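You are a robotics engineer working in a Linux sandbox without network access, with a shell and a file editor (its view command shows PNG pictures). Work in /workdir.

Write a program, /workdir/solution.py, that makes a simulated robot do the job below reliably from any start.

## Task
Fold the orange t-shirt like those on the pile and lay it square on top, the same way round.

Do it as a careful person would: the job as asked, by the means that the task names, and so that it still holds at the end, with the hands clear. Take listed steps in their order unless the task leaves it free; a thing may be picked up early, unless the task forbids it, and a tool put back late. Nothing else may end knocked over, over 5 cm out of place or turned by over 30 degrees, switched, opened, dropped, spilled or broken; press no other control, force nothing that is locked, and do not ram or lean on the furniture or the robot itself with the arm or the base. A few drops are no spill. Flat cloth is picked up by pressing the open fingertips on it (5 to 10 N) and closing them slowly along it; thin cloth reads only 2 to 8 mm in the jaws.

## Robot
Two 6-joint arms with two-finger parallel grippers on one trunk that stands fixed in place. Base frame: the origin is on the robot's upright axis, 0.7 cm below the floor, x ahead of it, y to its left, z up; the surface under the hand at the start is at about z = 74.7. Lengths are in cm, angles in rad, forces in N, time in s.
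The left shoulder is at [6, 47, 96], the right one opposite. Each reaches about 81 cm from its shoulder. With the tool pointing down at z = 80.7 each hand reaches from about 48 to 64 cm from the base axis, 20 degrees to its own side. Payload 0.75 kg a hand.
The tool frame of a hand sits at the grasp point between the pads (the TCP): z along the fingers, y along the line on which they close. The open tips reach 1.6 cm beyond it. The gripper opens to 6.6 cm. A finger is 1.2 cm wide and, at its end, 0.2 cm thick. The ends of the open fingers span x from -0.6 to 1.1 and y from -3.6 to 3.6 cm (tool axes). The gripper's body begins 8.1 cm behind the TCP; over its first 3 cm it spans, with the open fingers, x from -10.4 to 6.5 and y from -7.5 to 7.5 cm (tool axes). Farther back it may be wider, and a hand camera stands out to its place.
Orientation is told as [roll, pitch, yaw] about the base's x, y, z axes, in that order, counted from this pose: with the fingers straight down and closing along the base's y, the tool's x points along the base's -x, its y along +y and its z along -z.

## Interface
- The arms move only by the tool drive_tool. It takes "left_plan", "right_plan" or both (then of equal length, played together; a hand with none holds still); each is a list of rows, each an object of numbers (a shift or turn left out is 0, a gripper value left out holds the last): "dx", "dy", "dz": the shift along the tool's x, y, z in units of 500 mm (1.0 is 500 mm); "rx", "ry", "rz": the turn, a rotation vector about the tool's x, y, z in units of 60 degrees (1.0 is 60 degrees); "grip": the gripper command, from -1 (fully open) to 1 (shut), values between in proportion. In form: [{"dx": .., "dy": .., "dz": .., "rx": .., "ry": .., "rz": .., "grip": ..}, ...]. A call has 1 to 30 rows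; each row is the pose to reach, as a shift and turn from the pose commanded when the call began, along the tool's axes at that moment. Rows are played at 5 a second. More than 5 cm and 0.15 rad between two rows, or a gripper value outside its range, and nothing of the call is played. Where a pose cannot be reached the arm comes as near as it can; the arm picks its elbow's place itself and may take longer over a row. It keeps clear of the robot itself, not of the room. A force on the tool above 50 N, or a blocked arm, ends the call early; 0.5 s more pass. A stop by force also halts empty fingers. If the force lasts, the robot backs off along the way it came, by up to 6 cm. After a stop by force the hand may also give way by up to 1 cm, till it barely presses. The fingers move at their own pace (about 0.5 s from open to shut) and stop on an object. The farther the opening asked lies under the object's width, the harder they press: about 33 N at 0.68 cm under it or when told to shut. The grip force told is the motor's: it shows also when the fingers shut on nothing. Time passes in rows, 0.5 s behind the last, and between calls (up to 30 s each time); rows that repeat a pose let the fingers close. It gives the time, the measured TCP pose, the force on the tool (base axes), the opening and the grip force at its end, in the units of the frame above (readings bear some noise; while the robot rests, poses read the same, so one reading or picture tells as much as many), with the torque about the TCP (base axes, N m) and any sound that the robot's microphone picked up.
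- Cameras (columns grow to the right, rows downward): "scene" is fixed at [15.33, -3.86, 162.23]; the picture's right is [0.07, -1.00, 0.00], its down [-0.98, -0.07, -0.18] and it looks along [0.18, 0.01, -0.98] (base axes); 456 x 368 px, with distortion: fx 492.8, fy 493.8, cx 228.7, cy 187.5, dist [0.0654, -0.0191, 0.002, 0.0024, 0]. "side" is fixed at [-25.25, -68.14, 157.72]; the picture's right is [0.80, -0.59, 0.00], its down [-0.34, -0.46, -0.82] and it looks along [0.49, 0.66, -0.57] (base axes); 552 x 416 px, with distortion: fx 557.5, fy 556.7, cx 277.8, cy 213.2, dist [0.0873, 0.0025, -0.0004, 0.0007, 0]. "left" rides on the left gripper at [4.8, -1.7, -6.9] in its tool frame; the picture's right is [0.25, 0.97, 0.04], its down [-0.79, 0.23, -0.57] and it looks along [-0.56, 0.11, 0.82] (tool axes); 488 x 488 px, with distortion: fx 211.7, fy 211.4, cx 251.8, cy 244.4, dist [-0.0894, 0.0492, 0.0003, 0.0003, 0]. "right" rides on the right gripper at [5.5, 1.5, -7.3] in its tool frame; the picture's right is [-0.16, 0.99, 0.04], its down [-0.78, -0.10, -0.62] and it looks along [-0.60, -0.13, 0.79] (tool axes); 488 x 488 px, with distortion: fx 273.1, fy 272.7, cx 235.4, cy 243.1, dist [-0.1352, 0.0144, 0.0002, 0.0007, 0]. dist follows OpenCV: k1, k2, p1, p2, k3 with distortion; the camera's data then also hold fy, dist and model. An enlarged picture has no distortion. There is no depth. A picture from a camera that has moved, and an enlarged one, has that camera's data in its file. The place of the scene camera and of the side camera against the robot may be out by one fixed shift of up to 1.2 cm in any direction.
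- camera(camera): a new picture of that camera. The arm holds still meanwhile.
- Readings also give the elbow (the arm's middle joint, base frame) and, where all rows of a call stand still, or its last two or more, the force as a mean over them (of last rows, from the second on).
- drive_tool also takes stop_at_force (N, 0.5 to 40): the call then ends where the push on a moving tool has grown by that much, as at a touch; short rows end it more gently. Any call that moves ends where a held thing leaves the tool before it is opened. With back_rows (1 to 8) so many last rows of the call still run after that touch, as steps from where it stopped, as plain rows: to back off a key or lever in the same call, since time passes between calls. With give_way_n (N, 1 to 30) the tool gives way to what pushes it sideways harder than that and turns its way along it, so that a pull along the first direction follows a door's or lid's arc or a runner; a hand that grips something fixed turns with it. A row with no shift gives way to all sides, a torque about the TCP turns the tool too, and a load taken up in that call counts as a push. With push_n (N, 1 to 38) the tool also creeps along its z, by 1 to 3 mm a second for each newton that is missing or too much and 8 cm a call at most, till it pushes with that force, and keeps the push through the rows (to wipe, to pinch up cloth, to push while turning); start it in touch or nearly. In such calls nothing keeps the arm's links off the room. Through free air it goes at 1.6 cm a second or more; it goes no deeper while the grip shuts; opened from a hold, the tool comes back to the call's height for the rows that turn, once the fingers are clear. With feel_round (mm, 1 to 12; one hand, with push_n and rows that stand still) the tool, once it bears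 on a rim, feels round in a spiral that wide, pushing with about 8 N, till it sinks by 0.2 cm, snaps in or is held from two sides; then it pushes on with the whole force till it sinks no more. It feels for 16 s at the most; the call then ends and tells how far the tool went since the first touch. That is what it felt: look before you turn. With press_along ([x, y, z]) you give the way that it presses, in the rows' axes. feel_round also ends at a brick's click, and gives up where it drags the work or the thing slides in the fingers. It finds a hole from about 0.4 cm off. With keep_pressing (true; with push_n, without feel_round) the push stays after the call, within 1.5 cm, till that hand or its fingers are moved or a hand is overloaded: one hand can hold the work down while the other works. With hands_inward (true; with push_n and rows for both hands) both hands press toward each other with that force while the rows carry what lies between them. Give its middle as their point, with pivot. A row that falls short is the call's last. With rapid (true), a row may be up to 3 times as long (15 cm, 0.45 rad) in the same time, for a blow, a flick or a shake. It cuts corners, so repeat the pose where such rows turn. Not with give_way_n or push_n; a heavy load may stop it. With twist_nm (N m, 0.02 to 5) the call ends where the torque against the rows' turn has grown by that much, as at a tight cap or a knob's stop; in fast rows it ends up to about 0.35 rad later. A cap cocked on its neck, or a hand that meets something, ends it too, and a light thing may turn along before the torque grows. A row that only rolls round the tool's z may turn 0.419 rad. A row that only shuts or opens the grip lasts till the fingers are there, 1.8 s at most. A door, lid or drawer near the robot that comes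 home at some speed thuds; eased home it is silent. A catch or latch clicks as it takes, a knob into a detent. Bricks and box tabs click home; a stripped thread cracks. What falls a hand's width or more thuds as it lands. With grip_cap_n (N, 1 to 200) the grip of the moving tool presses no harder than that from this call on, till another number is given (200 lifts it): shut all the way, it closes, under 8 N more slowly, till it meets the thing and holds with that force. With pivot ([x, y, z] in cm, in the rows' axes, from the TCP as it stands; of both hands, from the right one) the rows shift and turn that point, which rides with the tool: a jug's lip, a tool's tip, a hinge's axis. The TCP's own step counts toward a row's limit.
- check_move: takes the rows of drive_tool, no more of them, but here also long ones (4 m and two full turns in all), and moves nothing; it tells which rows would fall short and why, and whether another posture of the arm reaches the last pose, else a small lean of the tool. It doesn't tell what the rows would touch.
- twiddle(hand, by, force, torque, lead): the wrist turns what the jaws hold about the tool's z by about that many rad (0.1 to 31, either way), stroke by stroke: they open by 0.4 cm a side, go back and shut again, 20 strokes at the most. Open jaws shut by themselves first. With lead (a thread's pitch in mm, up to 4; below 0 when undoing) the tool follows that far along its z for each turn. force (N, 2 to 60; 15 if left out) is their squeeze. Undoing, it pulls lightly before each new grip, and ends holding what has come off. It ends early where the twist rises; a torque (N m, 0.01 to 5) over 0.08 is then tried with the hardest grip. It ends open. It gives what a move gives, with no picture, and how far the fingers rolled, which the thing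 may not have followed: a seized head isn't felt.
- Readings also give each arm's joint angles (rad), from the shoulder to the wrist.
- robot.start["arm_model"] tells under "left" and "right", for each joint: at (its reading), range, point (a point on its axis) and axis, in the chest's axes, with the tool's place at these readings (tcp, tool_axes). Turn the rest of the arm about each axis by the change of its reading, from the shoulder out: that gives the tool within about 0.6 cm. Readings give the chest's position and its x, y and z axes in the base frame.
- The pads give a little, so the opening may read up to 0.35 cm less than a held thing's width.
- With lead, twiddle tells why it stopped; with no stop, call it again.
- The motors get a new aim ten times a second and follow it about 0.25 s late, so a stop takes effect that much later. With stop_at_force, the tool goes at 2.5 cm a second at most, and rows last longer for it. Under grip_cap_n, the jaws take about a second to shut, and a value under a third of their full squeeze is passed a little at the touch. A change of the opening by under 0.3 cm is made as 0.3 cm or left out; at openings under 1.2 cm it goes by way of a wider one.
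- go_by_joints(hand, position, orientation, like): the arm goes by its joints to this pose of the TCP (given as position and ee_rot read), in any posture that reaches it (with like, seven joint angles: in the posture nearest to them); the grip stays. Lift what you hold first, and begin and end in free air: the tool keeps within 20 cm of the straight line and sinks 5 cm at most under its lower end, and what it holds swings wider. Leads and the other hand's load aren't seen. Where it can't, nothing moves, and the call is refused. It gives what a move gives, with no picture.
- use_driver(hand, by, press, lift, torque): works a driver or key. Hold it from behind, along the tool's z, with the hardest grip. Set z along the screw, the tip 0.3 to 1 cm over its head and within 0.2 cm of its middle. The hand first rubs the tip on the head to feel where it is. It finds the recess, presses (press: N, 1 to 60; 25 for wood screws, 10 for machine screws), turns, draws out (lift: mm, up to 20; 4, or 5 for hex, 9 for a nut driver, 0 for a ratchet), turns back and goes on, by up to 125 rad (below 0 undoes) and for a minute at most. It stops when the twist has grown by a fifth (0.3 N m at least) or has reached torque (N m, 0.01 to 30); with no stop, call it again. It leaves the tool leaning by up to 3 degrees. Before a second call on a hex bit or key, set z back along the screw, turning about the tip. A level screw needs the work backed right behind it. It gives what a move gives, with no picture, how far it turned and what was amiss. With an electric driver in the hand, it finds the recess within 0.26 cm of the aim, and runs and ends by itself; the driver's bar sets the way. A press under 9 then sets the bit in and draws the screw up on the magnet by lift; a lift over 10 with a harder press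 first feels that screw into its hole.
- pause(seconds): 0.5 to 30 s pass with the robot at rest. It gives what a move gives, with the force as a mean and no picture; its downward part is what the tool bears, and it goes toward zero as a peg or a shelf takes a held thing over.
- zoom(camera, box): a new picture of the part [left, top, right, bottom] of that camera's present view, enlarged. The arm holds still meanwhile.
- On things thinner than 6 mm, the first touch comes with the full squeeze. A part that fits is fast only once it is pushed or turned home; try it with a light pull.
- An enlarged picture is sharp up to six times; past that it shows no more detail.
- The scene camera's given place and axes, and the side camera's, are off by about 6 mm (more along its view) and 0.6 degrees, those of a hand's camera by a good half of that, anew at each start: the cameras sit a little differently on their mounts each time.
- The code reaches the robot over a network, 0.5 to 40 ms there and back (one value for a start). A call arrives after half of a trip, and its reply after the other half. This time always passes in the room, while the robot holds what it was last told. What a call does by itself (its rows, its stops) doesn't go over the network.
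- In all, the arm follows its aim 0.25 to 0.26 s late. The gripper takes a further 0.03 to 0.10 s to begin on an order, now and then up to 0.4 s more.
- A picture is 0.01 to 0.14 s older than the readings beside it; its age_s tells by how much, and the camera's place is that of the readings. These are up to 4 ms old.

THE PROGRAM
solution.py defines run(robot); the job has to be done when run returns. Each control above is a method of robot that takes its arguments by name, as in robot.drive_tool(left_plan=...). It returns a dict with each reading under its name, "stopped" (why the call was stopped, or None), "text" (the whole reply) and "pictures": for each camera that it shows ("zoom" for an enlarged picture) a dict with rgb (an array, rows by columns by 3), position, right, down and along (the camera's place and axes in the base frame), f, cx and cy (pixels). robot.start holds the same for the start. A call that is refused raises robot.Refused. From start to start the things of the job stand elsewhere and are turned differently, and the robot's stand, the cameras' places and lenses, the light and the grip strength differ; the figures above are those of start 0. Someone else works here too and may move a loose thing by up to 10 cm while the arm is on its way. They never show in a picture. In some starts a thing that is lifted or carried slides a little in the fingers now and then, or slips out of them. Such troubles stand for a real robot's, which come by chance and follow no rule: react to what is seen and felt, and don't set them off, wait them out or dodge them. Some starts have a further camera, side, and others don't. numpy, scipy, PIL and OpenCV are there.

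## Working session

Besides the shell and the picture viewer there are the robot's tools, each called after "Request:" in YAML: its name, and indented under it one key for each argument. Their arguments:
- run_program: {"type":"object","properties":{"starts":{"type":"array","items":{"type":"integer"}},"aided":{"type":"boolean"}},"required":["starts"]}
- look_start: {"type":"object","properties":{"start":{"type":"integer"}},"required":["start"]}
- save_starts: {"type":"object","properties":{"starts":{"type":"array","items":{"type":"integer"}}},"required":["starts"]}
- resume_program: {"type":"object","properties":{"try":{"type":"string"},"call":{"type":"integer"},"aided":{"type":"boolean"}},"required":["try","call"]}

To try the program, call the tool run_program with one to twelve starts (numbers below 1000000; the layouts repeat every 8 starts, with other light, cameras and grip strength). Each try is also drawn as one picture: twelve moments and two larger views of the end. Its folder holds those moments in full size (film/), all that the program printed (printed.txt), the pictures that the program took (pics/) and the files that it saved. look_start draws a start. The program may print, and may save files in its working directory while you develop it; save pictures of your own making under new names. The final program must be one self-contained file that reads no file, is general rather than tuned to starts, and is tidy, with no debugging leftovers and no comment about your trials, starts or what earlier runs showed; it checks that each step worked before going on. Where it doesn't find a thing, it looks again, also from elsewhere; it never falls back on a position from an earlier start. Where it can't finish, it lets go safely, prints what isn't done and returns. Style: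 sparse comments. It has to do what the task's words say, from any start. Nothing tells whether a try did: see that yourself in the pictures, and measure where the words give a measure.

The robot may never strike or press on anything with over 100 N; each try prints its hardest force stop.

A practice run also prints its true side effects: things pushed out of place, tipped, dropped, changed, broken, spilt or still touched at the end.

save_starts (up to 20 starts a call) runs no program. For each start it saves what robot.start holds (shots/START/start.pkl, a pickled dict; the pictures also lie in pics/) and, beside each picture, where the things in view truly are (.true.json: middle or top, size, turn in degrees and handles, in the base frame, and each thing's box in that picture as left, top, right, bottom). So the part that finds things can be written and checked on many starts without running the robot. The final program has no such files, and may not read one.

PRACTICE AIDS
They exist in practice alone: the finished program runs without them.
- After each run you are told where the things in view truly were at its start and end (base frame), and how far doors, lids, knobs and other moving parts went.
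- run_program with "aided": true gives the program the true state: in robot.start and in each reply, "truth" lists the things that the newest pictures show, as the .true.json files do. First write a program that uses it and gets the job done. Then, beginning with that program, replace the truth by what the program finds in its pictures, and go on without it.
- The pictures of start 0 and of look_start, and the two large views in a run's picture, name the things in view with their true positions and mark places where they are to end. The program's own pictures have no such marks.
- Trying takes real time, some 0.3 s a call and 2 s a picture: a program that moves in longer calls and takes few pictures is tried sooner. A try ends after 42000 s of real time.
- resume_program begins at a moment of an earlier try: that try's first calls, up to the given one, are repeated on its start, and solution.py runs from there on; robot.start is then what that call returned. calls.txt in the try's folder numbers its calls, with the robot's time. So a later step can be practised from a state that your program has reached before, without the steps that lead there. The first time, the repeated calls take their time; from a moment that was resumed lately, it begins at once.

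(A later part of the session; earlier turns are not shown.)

```bash
cd /workdir/dev; cat job.py; cat stack.py; cat exp7.py; cat shim.py; cat build.sh
```

```text
STATIONS = ((34, 21, 119, -.035), (37.5, 20, 120, .15), (41, 19, 120, .34))
PILE_STATIONS = ((44, 44, 120, .3), (36, 46, 119, 0))
FOLDED = Block((0, 0), 0, 21.5, 19.5, 5.6)
THIN = .12
BITE = 3.9


class Failed(Exception):
    """The job cannot be finished."""


class Setback(Exception):
    """A step did not work; the shirt has to be looked at anew."""


def expect(condition, trouble):
    if not condition:
        raise Setback(trouble)


class Bench:
    """Looking at the table, and the ways in which the hands handle cloth on it."""

    def __init__(self, robot):
        self.robot, self.rig = robot, Rig(robot)
        self.hands = self.left, self.right = self.rig.hands
        self.pile = None
        self.count = 0; self.truth = {}  #D

    def tiles(self, camera):
        rows, columns = self.robot.start['pictures'][camera]['rgb'].shape[:2]
        w, h = columns // 2 + 6, rows // 2 + 6
        boxes = [[u, v, u + w, v + h] for v in ((0, rows - h) if camera == 'scene' else (0,)) for u in (0, columns - w)]
        replies = [self.robot.zoom(camera=camera, box=box) for box in boxes]
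        self.truth.update({(t['name'], round(t['top_z']) if 'folded' in t['name'] else 0): t for r in replies for t in r.get('truth') or []})  #D
        return [reply['pictures']['zoom'] for reply in replies]

    def park(self, hands):
        routes = {}
        for hand in hands:
            raised, home = at(hand.pos, max(hand.pos[2], 100)), np.array([30, 45 * hand.side, 112])
            routes[hand] = [(raised, None), ((raised + home) / 2, upright(hand.outward(raised))), (home, DOWN, OPEN)]
        if not self.rig.move(routes):
            for hand in hands:
                hand.pos, hand.rot = routes[hand][-1][:2]
        for hand in hands:
            self.rig.settle(hand)

    def shoot(self, pile_too):
        self.truth = {}  #D
        self.park(self.hands)
        views = [View(self.tiles('scene'))]
        for station in STATIONS + PILE_STATIONS * pile_too:
            x, y, z, tilt = station
            hands = self.hands if station in STATIONS else [self.right]
            self.rig.move({h: [((x, y * h.side, z), upright(0, tilt))] for h in hands}, rest=1)
            views += [View(self.tiles(h.name), (h.seen_pos, h.seen_rot)) for h in hands]
        return views

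    def survey(self):
        """Line the cameras up, find the table by sight and touch, and find the pile."""
        self.known = views = self.shoot(True)
        z, links = register(views, [], 74.7, 2)
        self.table = find_table(views, np.concatenate([pairs[:, 0] for _, _, pairs in links]))
        self.top = polygon(self.table)
        for view in views:
            view.classify(z, self.top)
        self.z = self.touch(views, z)
        log('table z %.2f stereo %.2f' % (self.z, z), self.table.round(0).tolist())  #D
        self.rig.floor = self.z - .6
        links = register(views, [], self.z, .1, rough=False)[1]
        log('links', [sum(len(p) for a, b, p in links if v in (a, b)) for v in views])  #D
        return self.interpret(views, 'survey')

    def touch(self, views, z):
        room = ndimage.distance_transform_edt(self.top & ~np.any([v.cloth for v in views], 0)) / SCALE
        hand = self.left
        spot = GRID.reshape(-1, 2)[np.argmax(np.minimum(room, 10) - .3 * abs(distance(GRID, hand.shoulder[:2]) - 46) - 9 * (GRID[..., 0] < 32))]
        self.rig.move({hand: [(at(spot, z + 20), DOWN), (at(spot, z + TIP + 4), DOWN)]})
        for _ in range(4):
            self.rig.move({hand: [(at(spot, z + TIP - 5), DOWN)]}, step=.5, stop_at_force=6)
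            height = hand.seen_pos[2]
            self.rig.move({hand: [(hand.pos - .4 * UP, DOWN)]})
            if hand.seen_pos[2] > height - .25:
                self.rig.move({hand: [(at(spot, z + 20), DOWN)]})
                return height - TIP
        raise Failed('the table was not felt')

    def look(self, tag, pile_too=False):
        views = self.shoot(pile_too)
        for view, known in zip(views, self.known):
            view.error = known.error
        return self.interpret(views, tag)

    def glance(self, tag):
        """A look with the fixed camera alone, while the hands stay where they are."""
        view = View(self.tiles('scene'))
        view.error = self.known[0].error
        view.classify(self.z, self.top)
        sight = Sight([view], self.z, self.top, self.pile)
        self.dump(sight, tag)  #D
        return sight

    def interpret(self, views, tag):
        for view in views:
            view.classify(self.z, self.top)
        pile = None if self.covered else find_block(views, self.z, FOLDED, self.pile and self.pile.centre)
        if pile and (not self.pile or distance(pile.lime, self.pile.lime) > 1):
            self.pile = pile
            log('pile', pile.centre, round(np.degrees(pile.angle)), np.array([pile.length, pile.width, pile.height]))  #D
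        if not self.pile:
            raise Failed('the pile was not found')
        sight = Sight(views, self.z, self.top, self.pile)
        self.dump(sight, tag)  #D
        return sight
    covered = False

    def dump(self, sight, tag):  #D
        self.count += 1; V = sight.views  #D
        self.tee = self.truth.get(('orange t-shirt', 0)); t = self.tee or {}  #D
        log('LOOK', self.count, tag, 'area %.0f' % sight.area, t.get('own_corners'), t.get('neck'), t.get('lies_open'), 'real %.0f' % (time.time() - T0))  #D
        pack = [([{k: (cv2.imencode('.jpg', v, [cv2.IMWRITE_JPEG_QUALITY, 96])[1] if k == 'rgb' else v) for k, v in tile.items()} for tile in v.tiles], v.tool, v.error) for v in V]  #D
        pickle.dump(dict(views=pack, z=self.z, table=self.table, pile=self.pile.__dict__, truth=list(self.truth.values()), mask=np.packbits(sight.mask)), open('look%02d_%s.pkl' % (self.count, tag), 'wb'))  #D
        W = [v.seen * (1 / (1 + (distance(GRID, v.origin[:2]) / (v.origin[2] - self.z) * 3) ** 2)) ** 4 * (v.rgb.max(2) > 40) for v in V]  #D
        im = (sum(v.rgb * w[..., None] for v, w in zip(V, W)) / np.maximum(sum(W), 1e-12)[..., None]).clip(0, 255).astype('u1')  #D
        cv2.imwrite('look%02d_%s.jpg' % (self.count, tag), im[..., ::-1])  #D

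    def snap(self, tag, camera, point, size):  #D
        c = self.robot.camera(camera=camera)['pictures'][camera]; d = np.asarray(point) - c['position']; w = d @ c['along']  #D
        u, v, r = c['cx'] + c['f'] * (d @ c['right']) / w, c['cy'] + c['f'] * (d @ c['down']) / w, min(c['f'] * size / 2 / abs(w), 180)  #D
        u, v = np.clip(u, r, c['rgb'].shape[1] - r), np.clip(v, r, c['rgb'].shape[0] - r)  #D
        im = self.robot.zoom(camera=camera, box=[int(u - r), int(v - r), int(u + r), int(v + r)])['pictures']['zoom']['rgb']  #D
        self.count += 1; cv2.imwrite('snap%02d_%s.jpg' % (self.count, tag), (im if camera in ('scene', 'side') else im[::-1, ::-1])[..., ::-1])  #D

    def watch(self, hand, eye, target):  #D
        d = np.subtract(target, eye); far = distance(hand.pos, eye) > 1  #D
        if far: self.rig.move({hand: [(at(eye, 104), upright(heading(d), .3), OPEN), (eye, upright(heading(d), np.pi / 2 + np.arcsin(unit(d)[2]) - .1))]})  #D

    def peek(self, tag): pass  #D

    def rim_at(self, first, second, axis, value):
        a, b = self.table[first], self.table[second]
        return (a + (value - a[axis]) * (b - a) / (b - a)[axis])[1 - axis]

    def near_edge(self, *ys):
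        return max(self.rim_at(0, 3, 1, y) for y in ys)

    def far_edge(self, y):
        return self.rim_at(1, 2, 1, y)

    def left_edge(self, x):
        return self.rim_at(3, 2, 0, x)

    @property
    def pile_edge(self):
        return self.pile.corners()[:, 1].max()

    def carry(self, *stages, **options):
        """Move hands that hold cloth through stages, each of which has a pose for every hand."""
        expect(self.rig.move({h: [stage[h] for stage in stages] for h in stages[0]}, **options), 'an arm could not follow')
        self.check_hold(stages[0])

    def check_hold(self, hands):
        expect(all(h.gap > THIN for h in hands), 'a hand has no hold of the cloth')

    def pinch(self, grips, gap=4.6, rots=None):
        """grips: for each hand the spot where its fingers are to meet, and the way in which one of them sweeps there."""
        rots, sweeps, above = dict(rots or {}), {}, {}
        for hand, (spot, way) in grips.items():
            farthest = max(spot, spot - gap / 2 * way, key=lambda p: distance(p, hand.shoulder[:2]))
            rot = rots.setdefault(hand, hand.pinching(at(farthest, self.z), heading(way)))
            log('pinch', hand.name, spot, round(np.degrees(heading(way))), None if rot is None else np.degrees(Rot.from_matrix(rot @ DOWN.T).as_euler('xyz')).round())  #D
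            expect(rot is not None, 'the cloth is out of reach')
            sweeps[hand] = gap / 2 * at(rot[:2, 1] * (1 if rot[:2, 1] @ way > 0 else -1), -abs(rot[2, 1]))
            above[hand] = at(spot, self.z) - sweeps[hand] - (TIP + .9) * rot[:, 2]
        routes = {h: [(above[h] + 14 * UP, rots[h], opening(gap)), (above[h] + 2.8 * UP, rots[h])] for h in grips}
        expect(self.rig.move(routes, rest=1), 'an arm could not get to the cloth')
        self.rig.steer({h: (above[h], rots[h]) for h in grips})
        self.press([{h: (h.pos + t * sweeps[h], h.rot, opening((1 - t) * gap)) for h in grips} for t in (0, 0, *np.linspace(0, 1, 7), 1)], 6)
        self.check_hold(grips)

    def press(self, rows, force):
        before = {h: h.seen_pos - h.pos for h in rows[0]}
        if self.rig.play(rows, push_n=force):
            for hand in before:
                hand.pos = hand.pos + hand.rot[:, 2] * (.2 - (hand.lag + before[hand]) @ hand.rot[:, 2])
                hand.adrift = True

    def slide(self, hand, start, end, height):
        """Slide folded cloth from one pose to another, with the open fingertips pressed on its middle."""
        spin = wrap(end.angle - start.angle)
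        yaw = hand.outward((start.origin + end.origin) / 2)
        first, last = ({hand: (at(p.origin, self.z + height + TIP), upright(yaw + s * spin), OPEN)} for p, s in ((start, -.5), (end, .5)))
        pos, rot = first[hand][:2]
        expect(self.rig.move({hand: [(pos + 12 * UP, rot, OPEN), (pos + 3.5 * UP, rot)]}, rest=1), 'an arm could not get to the cloth')
        self.rig.steer({hand: (pos + .5 * UP, rot)})
        offset = hand.pos - pos - 1.2 * UP
        self.press([{hand: (row[hand][0] + offset, *row[hand][1:])} for row in [first] * 3 + between(first, last, 1.8, .13)], 4)
        self.peek('slid')  #D
        self.rig.move({hand: [(hand.pos - at(hand.lag, -3), None), (hand.pos - at(hand.lag, -12), None)]}, step=2)

    def let_go(self, hands, gap=4.5):
        self.rig.move({h: [(None, None, opening(gap)), (None, None), (h.pos + 10 * UP, None)] for h in hands})

    def shove(self, start, end, height):
        """Push against an edge of folded cloth with both open fingers of the right hand."""
        hand = self.right
        farthest = max(start, end, key=lambda p: distance(p, hand.shoulder[:2]))
        rot = hand.pinching(at(farthest, self.z + height), heading(end - start) + np.pi / 2)
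        log('shove', start, end, rot is not None)  #D
        if rot is None or min(start[0], end[0]) < 23:
            return
        start, end = (at(p, self.z + height) - TIP * rot[:, 2] for p in (start, end))
        self.rig.move({hand: [(start + 13 * UP, rot, OPEN), (start + 7 * UP, rot)]}, rest=1)
        self.rig.steer({hand: (start, rot)})
        self.rig.steer({hand: (end, rot)}, step=1)
        self.peek('shoved')  #D
        back = hand.pos + 1.5 * unit(start - end)
        self.rig.move({hand: [(back, rot), (back + 12 * UP, rot)]})
class Stacker(Folder):
    """Laying the folded shirt on the pile."""

    def packet(self, sight, pose):
        """Pose of the middle of the folded shirt's crease, and the shirt's length and width."""
        pose = Pose(*middle(sight.mask), pose.angle)
        places = np.arange(-7, 8)
        for _ in range(2):
            sides, ends = sight.sides_at(pose, places), sight.ends_at(pose, places, 0)
            skew = (np.polyfit(places, sides.mean(1), 1)[0] - np.polyfit(places, ends[:, 1], 1)[0]) / 2
            pose = Pose(*pose.world([0, sides.mean()]), pose.angle + skew)
        length, width = np.percentile(ends[:, 0], 80) - ends[:, 1].mean(), np.mean(sides[:, 0] - sides[:, 1])
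        log('packet', pose.origin, np.degrees(pose.angle), 'size %.1f %.1f' % (length, width), 'fill %.2f' % (sight.area / length / width), ends.T[:, ::2], sides.T[:, ::2], self.tee['corners'], self.tee['top_z'] - self.z)  #D
        return Pose(*pose.world([ends[:, 1].mean(), 0]), pose.angle), length, width

    def lay_on_pile(self, crease, length, width):
        """The shirt hangs from both ends of its crease; drawn back over the pile, it comes to lie face up."""
        pile, bite, half, lean = self.pile, 3, width / 2 - 2.8, .4
        grips, rots = {}, {}
        for hand, tilt in zip(self.hands, (-.12, .5)):
            grips[hand] = crease.world([bite, -hand.side * half]), crease.axes[0]
            rots[hand] = turn(-lean * at(crease.axes[1], 0)) @ upright(crease.angle - np.pi / 2, tilt)
        self.pinch(grips, 6, rots)
        self.peek('shut')  #D

        def holding(xy, height, facing, lean, tilts=(-.3, .4)):
            goals = {}
            for hand, tilt in zip(self.hands, tilts):
                across = at(frame(facing)[1], 0)
                tips = at(xy, self.z + height) + hand.side * (half + .4) * across
                rot = hand.reaching(tips + TIP * UP, turn(-lean * across) @ upright(facing + np.pi / 2, tilt))
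                goals[hand] = tips - TIP * rot[:, 2], rot
            return goals

        def over(place, height, lean):
            return holding(pile.centre + place * pile.axes[0], pile.height + height, pile.angle, lean)
        facing, drop = crease.angle - np.pi, length - bite
        high, start = pile.height + drop + 7, pile.length / 2 + 3
        self.carry(holding(crease.world([8, 0]), 15, facing, -.1, (-.12, .5)), holding(crease.world([4, 0]), high, facing, 0, (-.12, .5)), step=2.5)
        self.peek('lifted')  #D
        path = np.linspace([*crease.world([4, 0]), facing], [*pile.centre + start * pile.axes[0], pile.angle], 5)[1:]
        self.carry(*(holding(p[:2], high, p[2], 0) for p in path), step=2.5)
        self.rig.steer(over(start, drop - 2, 0), step=2, rest=1)
        self.check_hold(self.hands)
        self.peek('above')  #D
        self.covered = True
        self.carry(over(start - 9, drop - 2.5, .2), over(start - 15, drop - 7, .4), step=1.5)
        self.peek('half')  #D
        self.rig.steer(over(bite - length / 2, 3, .6), step=1.5)
        self.peek('lain')  #D
        self.rig.move({h: [(None, None, opening(4)), (h.pos - 4 * h.rot[:, 2] - at(pile.axes[0], 0), None)] for h in self.hands}, step=1)
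        self.rig.move({h: [(h.pos + 10 * UP, None)] for h in self.hands})

    def overhang(self):
        """How far cloth juts out over the pile: for each of two places on the left, the right, the collar's end and the crease."""
        views, pile = self.look('top', True).views, self.pile
        level = self.z + pile.height + .8
        for view in views:
            view.classify(level, self.top)
        sight, pose = Sight(views, level, polygon(pile.corners())), Pose(*pile.centre, pile.angle)
        over = np.concatenate([abs(sight.sides_at(pose, (5, -6))).T - pile.width / 2, abs(sight.ends_at(pose, (5, -5), 0)).T - pile.length / 2])
        top = max((t for t in self.truth.values() if 'folded' in t['name']), key=lambda t: t['top_z'], default=None)  #D
        log('overhang', over.tolist(), 'lime', [pose.local(p).round(1).tolist() for v in views for p, r in limes(v, level, 1.5)])  #D
        if top: log('true', pose.local(np.array(self.tee['corners'])[:, :2]).round(1).tolist(), 'pile', pose.local(np.array(top['corners'])[:, :2]).round(1).tolist(), 'neck', pose.local(self.tee['neck'][:2]), 'thick', self.tee['top_z'] - top['top_z'])  #D
        return over

    def square_up(self, over):
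        pile = self.pile
        pose = Pose(*pile.centre, pile.angle)
        places = [(over[k, i], [a, s * pile.width / 2], [0, s]) for k, s in enumerate((1, -1)) for i, a in enumerate((4, -5))]
        for amount, spot, out in sorted(places + [(over[3].max(), [-pile.length / 2, 0], [-1, 0])], reverse=True):
            if amount > 1.2:
                spot, out = pose.world(spot), out @ pose.axes
                self.shove(spot + (amount + 2.6) * out, spot + 1.1 * out, pile.height - 1.8)
DATA = {21: ([[22.0, -57.2], [81.3, -56.9], [80.8, 51.6], [21.5, 51.3]], 73.85, [[-0.0069, 0.0003, -0.0119, 0.1768, 0.3302, 0.8826], [0.0225, 0.0255, 0.0209, -0.0549, 0.0639, -0.0361], [0.0369, 0.0486, 0.0531, -0.0951, 0.0125, 0.1082], [0.0175, 0.0311, 0.0273, 0.0483, -0.0491, -0.1236], [0.028, 0.0524, 0.0539, 0.0127, -0.0621, 0.041], [0.0072, 0.0268, 0.0273, -0.2178, 0.1626, -0.3838], [0.0211, 0.0586, 0.0486, 0.2718, -0.193, -0.0694]]), 18: ([[25.7, -53.8], [75.4, -55.6], [79.3, 51.9], [29.6, 53.7]], 73.75, [[0.0004, -0.0174, -0.01, 0.3822, -0.8291, 0.7673], [-0.004, 0.0303, -0.0211, -0.4242, 0.095, 0.1735], [-0.0064, -0.0024, -0.0676, -0.0424, -0.009, -0.3493], [-0.0082, 0.0444, -0.0203, -0.0391, 0.2774, 0.0797], [0.0031, 0.0029, -0.0684, 0.1138, -0.1415, -0.2825], [-0.0108, 0.0481, -0.0149, -0.0335, 0.3399, -0.1413], [0.02, 0.0074, -0.0657, 0.3499, -0.3981, -0.178]])}



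def main(robot):
    job = Stacker(robot); L, R = job.hands; rig = job.rig
    table, z, ERRORS = DATA[21]; log('clock', robot.start['clock'])
    job.table = np.array(table); job.top = polygon(job.table); job.z = 74.2 if type(robot._r).__name__ == 'Mock' else z; rig.floor = job.z - .6
    job.known = V = job.shoot(True)
    if type(robot._r).__name__ != 'Mock':
        for v, e in zip(V, ERRORS): v.error = np.array(e); v.find_grain(job.z)
        log([len(p) for a, b, p in register(V[7:], V[:7], job.z, .01)[1]], [v.error for v in V[6:]])
    sight = job.interpret(V, 'survey')
    pose = Pose(0, 0, 1.5)
    crease, length, width = job.packet(sight, pose)
    def piles(): log('piles', [(t['middle'] if 'middle' in t else None, t.get('turn')) for t in job.truth.values() if 'folded' in t['name']], [np.array(t['corners'])[:, :2].mean(0).round(1).tolist() for t in job.truth.values() if 'folded' in t['name']])
    def peek(tag):
        c = (L.fingertips + R.fingertips) / 2
        if tag == 'slid': return
        job.snap(tag, 'scene', at(c, (c[2] + job.z) / 2), 44)
        if 'side' in CAMS: job.snap(tag, 'side', at(c, (c[2] + job.z) / 2), 44)
        if tag in ('shut', 'above', 'half', 'lain'):
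            job.count += 1; cv2.imwrite('snap%02d_%s.jpg' % (job.count, tag), robot.camera(camera='right')['pictures']['right']['rgb'][..., ::-1])
    CAMS = []
    try: robot.camera(camera='side'); CAMS = ['side']
    except Exception: pass
    job.peek = peek
    home = Pose(*job.pile.centre, job.pile.angle); piles()
    job.slide(L, Pose(*crease.world([length / 2, 0]), crease.angle), Pose(38, 11 + length / 2, np.pi / 2), 2.2)
    job.slide(R, home, Pose(47, -36, -1.2), job.pile.height)
    job.pile.centre = np.array([47., -36]); job.look('away', True); piles()
    job.slide(R, Pose(*job.pile.centre, job.pile.angle), Pose(41, -6, .05), job.pile.height)
    job.pile.centre = np.array([41., -6])
    crease, length, width = job.packet(job.look('near'), pose); piles()
    job.lay_on_pile(crease, length, width)
    job.overhang(); piles()
    job.watch(L, (48, 30, 88), at(job.pile.centre, job.z + 12)); job.snap('end', 'left', at(job.pile.centre, job.z + 6), 30); job.snap('end', 'scene', at(job.pile.centre, job.z + 6), 34)
    job.slide(R, Pose(*job.pile.centre, job.pile.angle), home, job.pile.height + 2.2)
    rig.move({R: [((30, -45, 112), None)]})
    job.pile = Block(home.origin, home.angle, job.pile.length, job.pile.width, job.pile.height); job.pile.lime = 0
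    job.snap('back', 'left', at(job.pile.centre, job.z + 6), 30); job.snap('back', 'scene', at(job.pile.centre, job.z + 6), 34)
    job.overhang(); piles()
class Shim:
    def __init__(self, robot):
        self._r = robot
        self.start = {'chest position': [0, 0, 96], **robot.start}
        self.start['arm_model'] = {n: {'point': [None, [6, 47 * s, 0]]} for n, s in (('left', 1), ('right', -1))}
        self.start['pictures'] = {k: {'rgb': np.zeros(s)} for k, s in (('scene', (368, 456)), ('left', (488, 488)), ('right', (488, 488)))}
        log('start keys', list(robot.start))
    def __getattr__(self, k): return getattr(self._r, k)


def run(robot):
    try: main(Shim(robot))
    except Exception:
        import traceback; log(traceback.format_exc()); print(traceback.format_exc()[-150:])
    pickle.dump(TRACK, open('track.pkl', 'wb')); log('real', time.time() - T0)
#!/bin/bash
cd /workdir/dev
for f in "$@"; do cat $f.py; echo; echo; done > ../solution.py
python3 -m py_compile ../solution.py && wc -l ../solution.py; rm -rf ../__pycache__
```

```bash
cd /workdir/dev; cat vision.py scene.py
```

```text
SCALE = 5
X_MAX, X_MIN, Y_MAX, Y_MIN = 88, 12, 64, -72
GRID = np.stack(np.meshgrid(X_MAX - np.arange((X_MAX - X_MIN) * SCALE) / SCALE,
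                            Y_MAX - np.arange((Y_MAX - Y_MIN) * SCALE) / SCALE, indexing='ij'), -1).astype('f4')


def to_world(pixels):
    return np.array([X_MAX, Y_MAX]) - np.asarray(pixels, float)[..., ::-1] / SCALE


def to_pixels(xy):
    return ((np.array([X_MAX, Y_MAX]) - np.asarray(xy, float)) * SCALE)[..., ::-1]


def sample(image, xy):
    p = to_pixels(xy)
    return ndimage.map_coordinates(image, [np.atleast_1d(p[..., 1]), np.atleast_1d(p[..., 0])], order=1, mode='nearest')


def disc(radius):
    size = 2 * int(round(radius * SCALE)) + 1
    return cv2.getStructuringElement(cv2.MORPH_ELLIPSE, (size, size))


def morph(mask, operation, radius):
    return cv2.morphologyEx(mask.astype('u1'), operation, disc(radius)) > 0


def blur(image, cm):
    return cv2.GaussianBlur(image.astype('f4'), (0, 0), cm * SCALE)


def polygon(points):
    image = np.zeros(GRID.shape[:2], 'u1')
    cv2.fillPoly(image, [np.round(to_pixels(points) * 16).astype('i4')], 1, shift=4)
    return image > 0


def blobs(mask, least):
    labels, count = ndimage.label(mask)
    sizes = np.bincount(labels.ravel(), minlength=count + 1)
    return [labels == i for i in np.argsort(-sizes) if i and sizes[i] >= least * SCALE ** 2]


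def area(mask):
    return mask.sum() / SCALE ** 2


def outline(mask):
    contour = max(cv2.findContours(mask.astype('u1'), cv2.RETR_EXTERNAL, cv2.CHAIN_APPROX_NONE)[0], key=len)
    return to_world(contour[:, 0])


class View:
    """Enlarged pictures from one camera place, with the correction of that place."""

    def __init__(self, tiles, tool=None):
        self.tiles, self.tool = tiles, tool
        self.origin = np.array(tiles[0]['position'], float)
        self.pivot = self.origin if tool is None else tool[0]
        self.spread = np.repeat([.012, .9] if tool is None else [.07, .4], 3)
        self.error = np.zeros(6)

    def place(self, error=None):
        error = self.error if error is None else error
        spin = turn(error[:3])
        return self.pivot + spin @ (self.origin - self.pivot) + error[3:], spin

    def ground(self, rays, z, error=None):
        centre, spin = self.place(error)
        rays = rays @ spin.T
        return centre[:2] + rays[:, :2] * (z - centre[2]) / rays[:, 2:]

    def rays(self, xy, z, error=None):
        centre, spin = self.place(error)
        return (np.column_stack([xy, np.full(len(xy), z)]) - centre) @ spin

    def flat(self, z):
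        """The picture laid onto the level z, and where it shows that level."""
        rays = self.rays(GRID.reshape(-1, 2), z).astype('f4')
        free = np.ones(len(rays), bool)
        if self.tool is not None:
            pos, rot = self.tool
            fingers = np.cross(rot[:, 1], pos + rot @ [1.5, 0, TIP + .2] - self.origin)
            free = rays @ fingers * (rot[:, 0] @ fingers) > 0
        total, weight = np.zeros((*GRID.shape[:2], 3), 'f4'), np.zeros(GRID.shape[:2], 'f4')
        for tile in self.tiles:
            depth = np.maximum(rays @ np.float32(tile['along']), 1e-3)
            u = (rays @ np.float32(tile['right']) / depth * tile['f'] + tile['cx']).reshape(weight.shape).astype('f4')
            v = (rays @ np.float32(tile['down']) / depth * tile['f'] + tile['cy']).reshape(weight.shape).astype('f4')
            rows, columns = tile['rgb'].shape[:2]
            inside = np.clip(np.minimum(np.minimum(u, columns - 1 - u), np.minimum(v, rows - 1 - v)) - 1, 0, 30)
            rgb = cv2.remap(cv2.GaussianBlur(tile['rgb'], (0, 0), .6), u, v, cv2.INTER_LINEAR).astype('f4')
            inside *= free.reshape(weight.shape) & (rgb.max(2) > 2)
            shared = (inside > 0) & (weight > 0)
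            if shared.sum() > 200:
                rgb *= total[shared].sum(0) / (rgb[shared] * weight[shared, None]).sum(0)
            total += rgb * inside[..., None]
            weight += inside
        return total / np.maximum(weight, 1e-6)[..., None], weight > 0

    def find_grain(self, z):
        rgb, seen = self.flat(z)
        seen = seen & (rgb.max(2) > 40)
        red = chroma(rgb)[..., 0]
        bare = morph(seen & (abs(red - np.median(red[seen])) < .17), cv2.MORPH_ERODE, .8)

        def mean(image, cm):
            return blur(image * bare, cm) / (blur(bare, cm) + 1e-4)
        grey = np.log(rgb.mean(2) + 4)
        grain = (mean(grey, .16) - mean(grey, .8)) * bare
        self.grain, self.bare, self.rgb = grain / np.sqrt(mean(grain ** 2, 2.4) + 1e-5), bare, rgb

    def classify(self, z, table):
        """Which parts of the level z show cloth, the print's green, or bare table."""
        self.rgb, seen = self.flat(z)
        self.seen = seen = morph(seen, cv2.MORPH_ERODE, .4)
        tint, light = chroma(self.rgb), self.rgb.max(2)
        sample = seen & table & (light > 40)
        if area(sample) < 50:
            self.cloth = self.green = self.print = self.clear = sample & False
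            return
        wood = sample & (tint[..., 0] < np.percentile(tint[sample, 0], 25) + .12)
        self.green = seen & (tint[..., 0] < min(np.median(tint[wood, 0]) - .17, .02)) & (tint[..., 1] > .2) & (light > 40)
        tint -= np.median(tint[wood], 0)
        red = sample & (tint[..., 0] > .25)
        orange = np.median(tint[red], 0) if area(red) > 30 else np.array([.4, .4])
        weights = orange * [1, .25]
        share = tint @ (weights / (weights @ orange))
        cloth = morph(seen & (share > .55) & (tint[..., 0] > .12), cv2.MORPH_OPEN, .2)
        self.green = morph(morph(self.green, cv2.MORPH_CLOSE, .6), cv2.MORPH_OPEN, .4) & morph(cloth, cv2.MORPH_DILATE, 5)
        self.cloth = ndimage.binary_fill_holes(morph(cloth | self.green, cv2.MORPH_CLOSE, .3))
        self.print = morph(self.cloth & ~cloth, cv2.MORPH_OPEN, 1)
        self.clear = seen & ~self.cloth & (abs(share) < .55) & (light > .35 * np.median(light[wood]))

    def features(self):
        image = np.clip(128 + 45 * self.grain, 0, 255).astype('u1')
        points, looks = cv2.SIFT_create(contrastThreshold=.02, edgeThreshold=30).detectAndCompute(image, self.bare.astype('u1'))
        return to_world(np.reshape([p.pt for p in points], (-1, 2)) - .25), looks


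def match_features(a, b):
    """Rough pairs of table points, found however far the views are off."""
    (spots_a, looks_a), (spots_b, looks_b) = a, b
    if min(len(spots_a), len(spots_b)) < 10:
        return np.zeros((0, 2, 2))
    pairs = np.reshape([(spots_a[m.queryIdx], spots_b[m.trainIdx]) for m, n in cv2.BFMatcher().knnMatch(looks_a, looks_b, k=2)
                        if m.distance < .85 * n.distance], (-1, 2, 2))
    pairs = pairs[np.linalg.norm(pairs[:, 0] - pairs[:, 1], axis=1) < 16]
    if len(pairs) < 12:
        return pairs[:0]
    good = cv2.findHomography(pairs[:, 0], pairs[:, 1], cv2.RANSAC, .45)[1]
    return pairs[good[:, 0] > 0] if good is not None and good.sum() >= 12 else pairs[:0]


def match_patches(a, b, reach):
    """Exact pairs of table points in two views that agree to within reach."""
    h, w, r = 12, 20, int(reach * SCALE)
    shared = cv2.blur((a.bare & b.bare).astype('f4'), (2 * w + 1, 2 * h + 1))
    pairs = []
    for row in range(h + r, shared.shape[0] - h - r, 16):
        for column in range(w + r, shared.shape[1] - w - r, 24):
            if shared[row, column] < .9:
                continue
            score = cv2.matchTemplate(b.grain[row - h - r:row + h + r + 1, column - w - r:column + w + r + 1],
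                                      a.grain[row - h:row + h + 1, column - w:column + w + 1], cv2.TM_CCOEFF_NORMED)
            _, best, _, (u, v) = cv2.minMaxLoc(score)
            if best < .65 or not (0 < u < 2 * r and 0 < v < 2 * r):
                continue
            n = score[v - 1:v + 2, u - 1:u + 2]
            mixed = (n[2, 2] + n[0, 0] - n[0, 2] - n[2, 0]) / 4
            bend = np.array([[n[1, 0] + n[1, 2] - 2 * best, mixed], [mixed, n[0, 1] + n[2, 1] - 2 * best]])
            if np.linalg.det(bend) > 1e-5:
                fine = np.linalg.solve(bend, [(n[1, 0] - n[1, 2]) / 2, (n[0, 1] - n[2, 1]) / 2])
                pairs.append(to_world([[column, row], np.array([column + u - r, row + v - r]) + fine]))
    return np.reshape(pairs, (-1, 2, 2))


def adjust(free, links, z, z_spread, noise):
    """Correct the free views' places and the table's height so that paired points coincide."""
    links = [(a, b, a.rays(pairs[:, 0], z), b.rays(pairs[:, 1], z)) for a, b, pairs in links if len(pairs) >= 3]
    if not links:
        return z

    def residuals(x):
        errors = {v: x[6 * i:6 * i + 6] for i, v in enumerate(free)}
        gaps = []
        for a, b, rays_a, rays_b in links:
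            rays = b.rays(a.ground(rays_a, x[-1], errors.get(a)), x[-1], errors.get(b))
            gaps.append((rays * rays_b[:, 2:] / rays[:, 2:] - rays_b)[:, :2])
        gaps = np.concatenate(gaps) / [noise, 3 * noise]
        gaps /= np.sqrt(1 + soft * np.sum(gaps ** 2, axis=1, keepdims=True) ** power)
        return np.concatenate([gaps.ravel(), *[errors[v] / v.spread for v in free], [(x[-1] - z) / z_spread]])
    x = np.concatenate([*[v.error for v in free], [z]])
    for soft, power in ((1, .5), (.25, .9)):
        x = least_squares(residuals, x, x_scale='jac', max_nfev=20, ftol=1e-4).x
    for i, v in enumerate(free):
        v.error = x[6 * i:6 * i + 6]
    return x[-1]


def register(free, known, z, z_spread, rough=True):
    """Bring views into line with each other and with known ones; gives the table's height and the matched points."""
    couples = [(a, b) for i, a in enumerate(free) for b in known + free[:i]]
    for view in free:
        view.find_grain(z)
    if rough:
        found = {view: view.features() for view in known + free}
        adjust(free, [(a, b, match_features(found[a], found[b])) for a, b in couples], z, z_spread, .2)
    for reach, noise in ((2.5, .1), (1.2, .05)):
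        for view in free:
            view.find_grain(z)
        links = [(a, b, match_patches(a, b, reach)) for a, b in couples]
        z = adjust(free, links, z, z_spread, noise)
    for view in free:
        view.find_grain(z)
    return z, links
PRINT_OFFSET = 3.6


def chroma(rgb):
    logs = np.log(blur(rgb, .15) + 4)
    return logs[..., :2] - logs[..., 1:]


def frame(angle):
    return np.array([[np.cos(angle), np.sin(angle)], [-np.sin(angle), np.cos(angle)]])


def middle(mask):
    return GRID[mask].mean(0).astype(float)


def hull(points):
    return cv2.convexHull(np.float32(points))[:, 0].astype(float)


def depth_inside(corners, points):
    """How far points lie inside a convex polygon (negative: outside)."""
    edges = np.roll(corners, -1, 0) - corners
    normals = edges[:, ::-1] * [-1, 1] / np.linalg.norm(edges, axis=1, keepdims=True)
    normals *= np.sign(np.sum(normals * (corners.mean(0) - corners), axis=1, keepdims=True))
    return (np.asarray(points) @ normals.T - np.sum(normals * corners, axis=1)).min(-1)


def find_table(views, spots):
    """Corners of the table: its grain is alike in all views only as far as its top goes."""
    agree, weight = np.zeros((2, *GRID.shape[:2]), 'f4')
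    for i, a in enumerate(views):
        for b in views[:i]:
            agree += a.grain * b.grain
            weight += (a.grain ** 2 + b.grain ** 2) / 2 * (a.bare & b.bare)
    inner = polygon(hull(spots))
    slopes = np.concatenate([np.stack(np.gradient(v.grain), -1)[inner & v.bare] for v in views])
    axes = frame(wrap(heading(np.linalg.eigh(slopes.T @ slopes)[1][:, 1]), np.pi / 2))
    local, held = GRID @ axes.T, spots @ axes.T
    low, high = np.percentile(held, [8, 92], axis=0)
    steps = sum(np.linalg.norm(np.gradient(blur(np.log(v.rgb + 4), .3), axis=(0, 1)), axis=(0, 3)) * morph(v.rgb.max(2) > 0, cv2.MORPH_ERODE, 1.2)
                for v in views)
    limits = np.zeros((2, 2))
    for k in (0, 1):
        band = (local[..., 1 - k] > low[1 - k]) & (local[..., 1 - k] < high[1 - k])
        for j, (sign, begin) in enumerate(((-1, low[k]), (1, high[k]))):
            bins = np.floor(2 * sign * (local[..., k] - begin)).astype(int) + 8
            use = band & (bins >= 0)
            a, w, step = (np.convolve(np.bincount(bins[use], v[use], 400), np.ones(3), 'same') for v in (agree, weight, steps))
            end = 8 + np.argmax(((a < .3 * w) | (w < 20))[8:])
            limits[j, k] = begin + sign * (end - 15.5 + np.argmax(step[end - 8:end + 8])) / 2
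    return np.array([[limits[i, 0], limits[j, 1]] for i, j in ((0, 0), (1, 0), (1, 1), (0, 1))]) @ axes


class Block:
    """A stack of folded cloth as an upright box; angle is the heading of its collar end."""

    def __init__(self, centre, angle, length, width, height):
        self.centre, self.angle = np.array(centre, float), angle
        self.length, self.width, self.height = length, width, height
        self.axes = frame(angle)

    def corners(self, margin=0):
        half = np.array([self.length, self.width]) / 2 + margin
        return self.centre + np.array([[1, 1], [-1, 1], [-1, -1], [1, -1]]) * half @ self.axes

    def shadow(self, view, z, margin=0):
        """The part of the table that the block hides from a view."""
        eye, corners = view.place()[0], self.corners(margin)
        return hull([*corners, *(eye[:2] + (corners - eye[:2]) * (eye[2] - z) / (eye[2] - z - self.height - margin))])


def rim(view, mask):
    """Points where mask borders on bare table in a view."""
    edge = morph(mask, cv2.MORPH_DILATE, .2) & ~mask
    return GRID[edge & view.clear][::2].astype(float)


def fit_block(views, z, guess, spread, reach=3.5):
    """The block whose outline suits all views best, and the share of the outline that lies on it."""
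    start = np.array([*guess.centre, guess.angle, guess.length, guess.width, guess.height])
    x = start
    for reach, noise in ((reach, 1.), (2., .3)):
        rims = []
        for view in views:
            points = rim(view, view.cloth)
            points = points[depth_inside(Block(x[:2], *x[2:]).shadow(view, z), points) > -reach]
            rims.append(points[depth_inside(hull([*points, x[:2]]), points) < 3 * noise] if len(points) > 10 else points)

        def gaps(x):
            block = Block(x[:2], *x[2:])
            return np.concatenate([depth_inside(block.shadow(v, z), points) + .1 for v, points in zip(views, rims)])

        def residuals(x):
            g = gaps(x) / noise
            return np.concatenate([.3 * g / (1 + g ** 2) ** .4, (x - start) / spread])
        x = least_squares(residuals, x, diff_step=1e-3, x_scale=[1, 1, .1, 1, 1, 1], max_nfev=25).x
    g = gaps(x)
    return Block(x[:2], *x[2:]), np.sum(abs(g) < .7) / (len(g) + 20)


def limes(view, z, height):
    """Middles and radii of the whole, round green prints that a view shows, taken to lie at height."""
    eye, found = view.place()[0], []
    shrink = (eye[2] - z - height) / (eye[2] - z)
    for blob in blobs(view.print, 35):
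        centre, radius = cv2.minEnclosingCircle(np.float32(outline(blob)))
        if area(blob) > .72 * np.pi * radius ** 2 and view.cloth[morph(blob, cv2.MORPH_DILATE, .4)].all():
            found.append((eye[:2] + (middle(blob) - eye[:2]) * shrink, np.sqrt(area(blob) / np.pi) * shrink))
    return found


def find_block(views, z, like, near=None):
    """A folded shirt of about the size `like`, found by its print; None if no view shows one."""
    inside = np.any([v.cloth for v in views], 0) & ~np.any([v.clear for v in views], 0)
    spots, best = [], (None, .4)
    for lime, radius in (found for view in views for found in limes(view, z, like.height)):
        if any(distance(lime, s) < 3 for s in spots) or (near is not None and distance(lime, near) > 18):
            continue
        spots.append(lime)

        def placed(angle):
            return Block(lime + PRINT_OFFSET * frame(angle)[0], angle, like.length, like.width, like.height)

        def cover(block):
            return 2 * inside[polygon(block.corners())].mean() - inside[polygon(block.corners(2))].mean()
        block = fit_block(views, z, max(map(placed, np.arange(0, 2 * np.pi, .1)), key=cover), [5, 5, .5, 2, 2, 1])[0]
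        angle = block.angle + np.pi / 2 * np.round(wrap(heading(block.centre - lime) - block.angle) / (np.pi / 2))
        guess = Block(block.centre, wrap(angle), like.length, like.width, like.height)
        block, quality = fit_block(views, z, guess, [5, 5, .5, 1, 1, .5])
        block.lime = lime
        if quality > best[1]:
            best = block, quality
    return best[0]


class Sight:
    """What one round of views shows of the shirt."""

    def __init__(self, views, z, table, pile=None):
        self.views = views
        free = [v.seen & ~polygon(pile.shadow(v, z, .8)) if pile else v.seen for v in views]
        cloth = np.any([v.cloth & f for v, f in zip(views, free)], 0) & ~np.any([v.clear for v in views], 0)
        parts = [b for b in blobs(morph(morph(cloth, cv2.MORPH_OPEN, .3), cv2.MORPH_CLOSE, 1), 15) if area(b & table) > 15]
        self.mask = ndimage.binary_fill_holes(parts[0]) if parts else cloth & False
        self.face_up = max(area((v.green | v.print) & f & self.mask) for v, f in zip(views, free)) > 15
        self.area = area(self.mask)
        self.depth = blur(ndimage.distance_transform_edt(self.mask) - ndimage.distance_transform_edt(~self.mask), .3) / SCALE

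    def inward(self, xy, radius=3):
        """Direction into the cloth at a point of its outline."""
        return unit(middle((distance(GRID, xy) < radius) & self.mask) - xy)

    def tips(self):
        """Corners of the outline, the sharpest first."""
        points = outline(self.mask)
        filled = sample(cv2.filter2D(self.mask.astype('f4'), -1, disc(3) / disc(3).sum()), points)
        rank = np.argsort(np.argsort(filled))
        peaks = np.flatnonzero(rank == ndimage.minimum_filter1d(rank, 6 * SCALE, mode='wrap'))
        return points[peaks[np.argsort(rank[peaks])][:13]]

    def edge(self, start, way):
        """The last point of the cloth on a ray that starts inside it."""
        points = start + np.outer(np.arange(0, 40, .1), way)
        return points[np.argmax(sample(self.depth, points) < 0)]

    def sides_at(self, pose, places):
        """For each place along the shirt, how far the cloth goes across: to the near side and to the far side."""
        return np.array([[pose.local(self.edge(pose.world([a, 0]), s * pose.axes[1]))[1] for s in (1, -1)] for a in places])

    def ends_at(self, pose, places, start):
        """For each place across the shirt, how far the cloth goes along: to the collar's end and to the other."""
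        return np.array([[pose.local(self.edge(pose.world([start, c]), s * pose.axes[0]))[0] for s in (1, -1)] for c in places])
```

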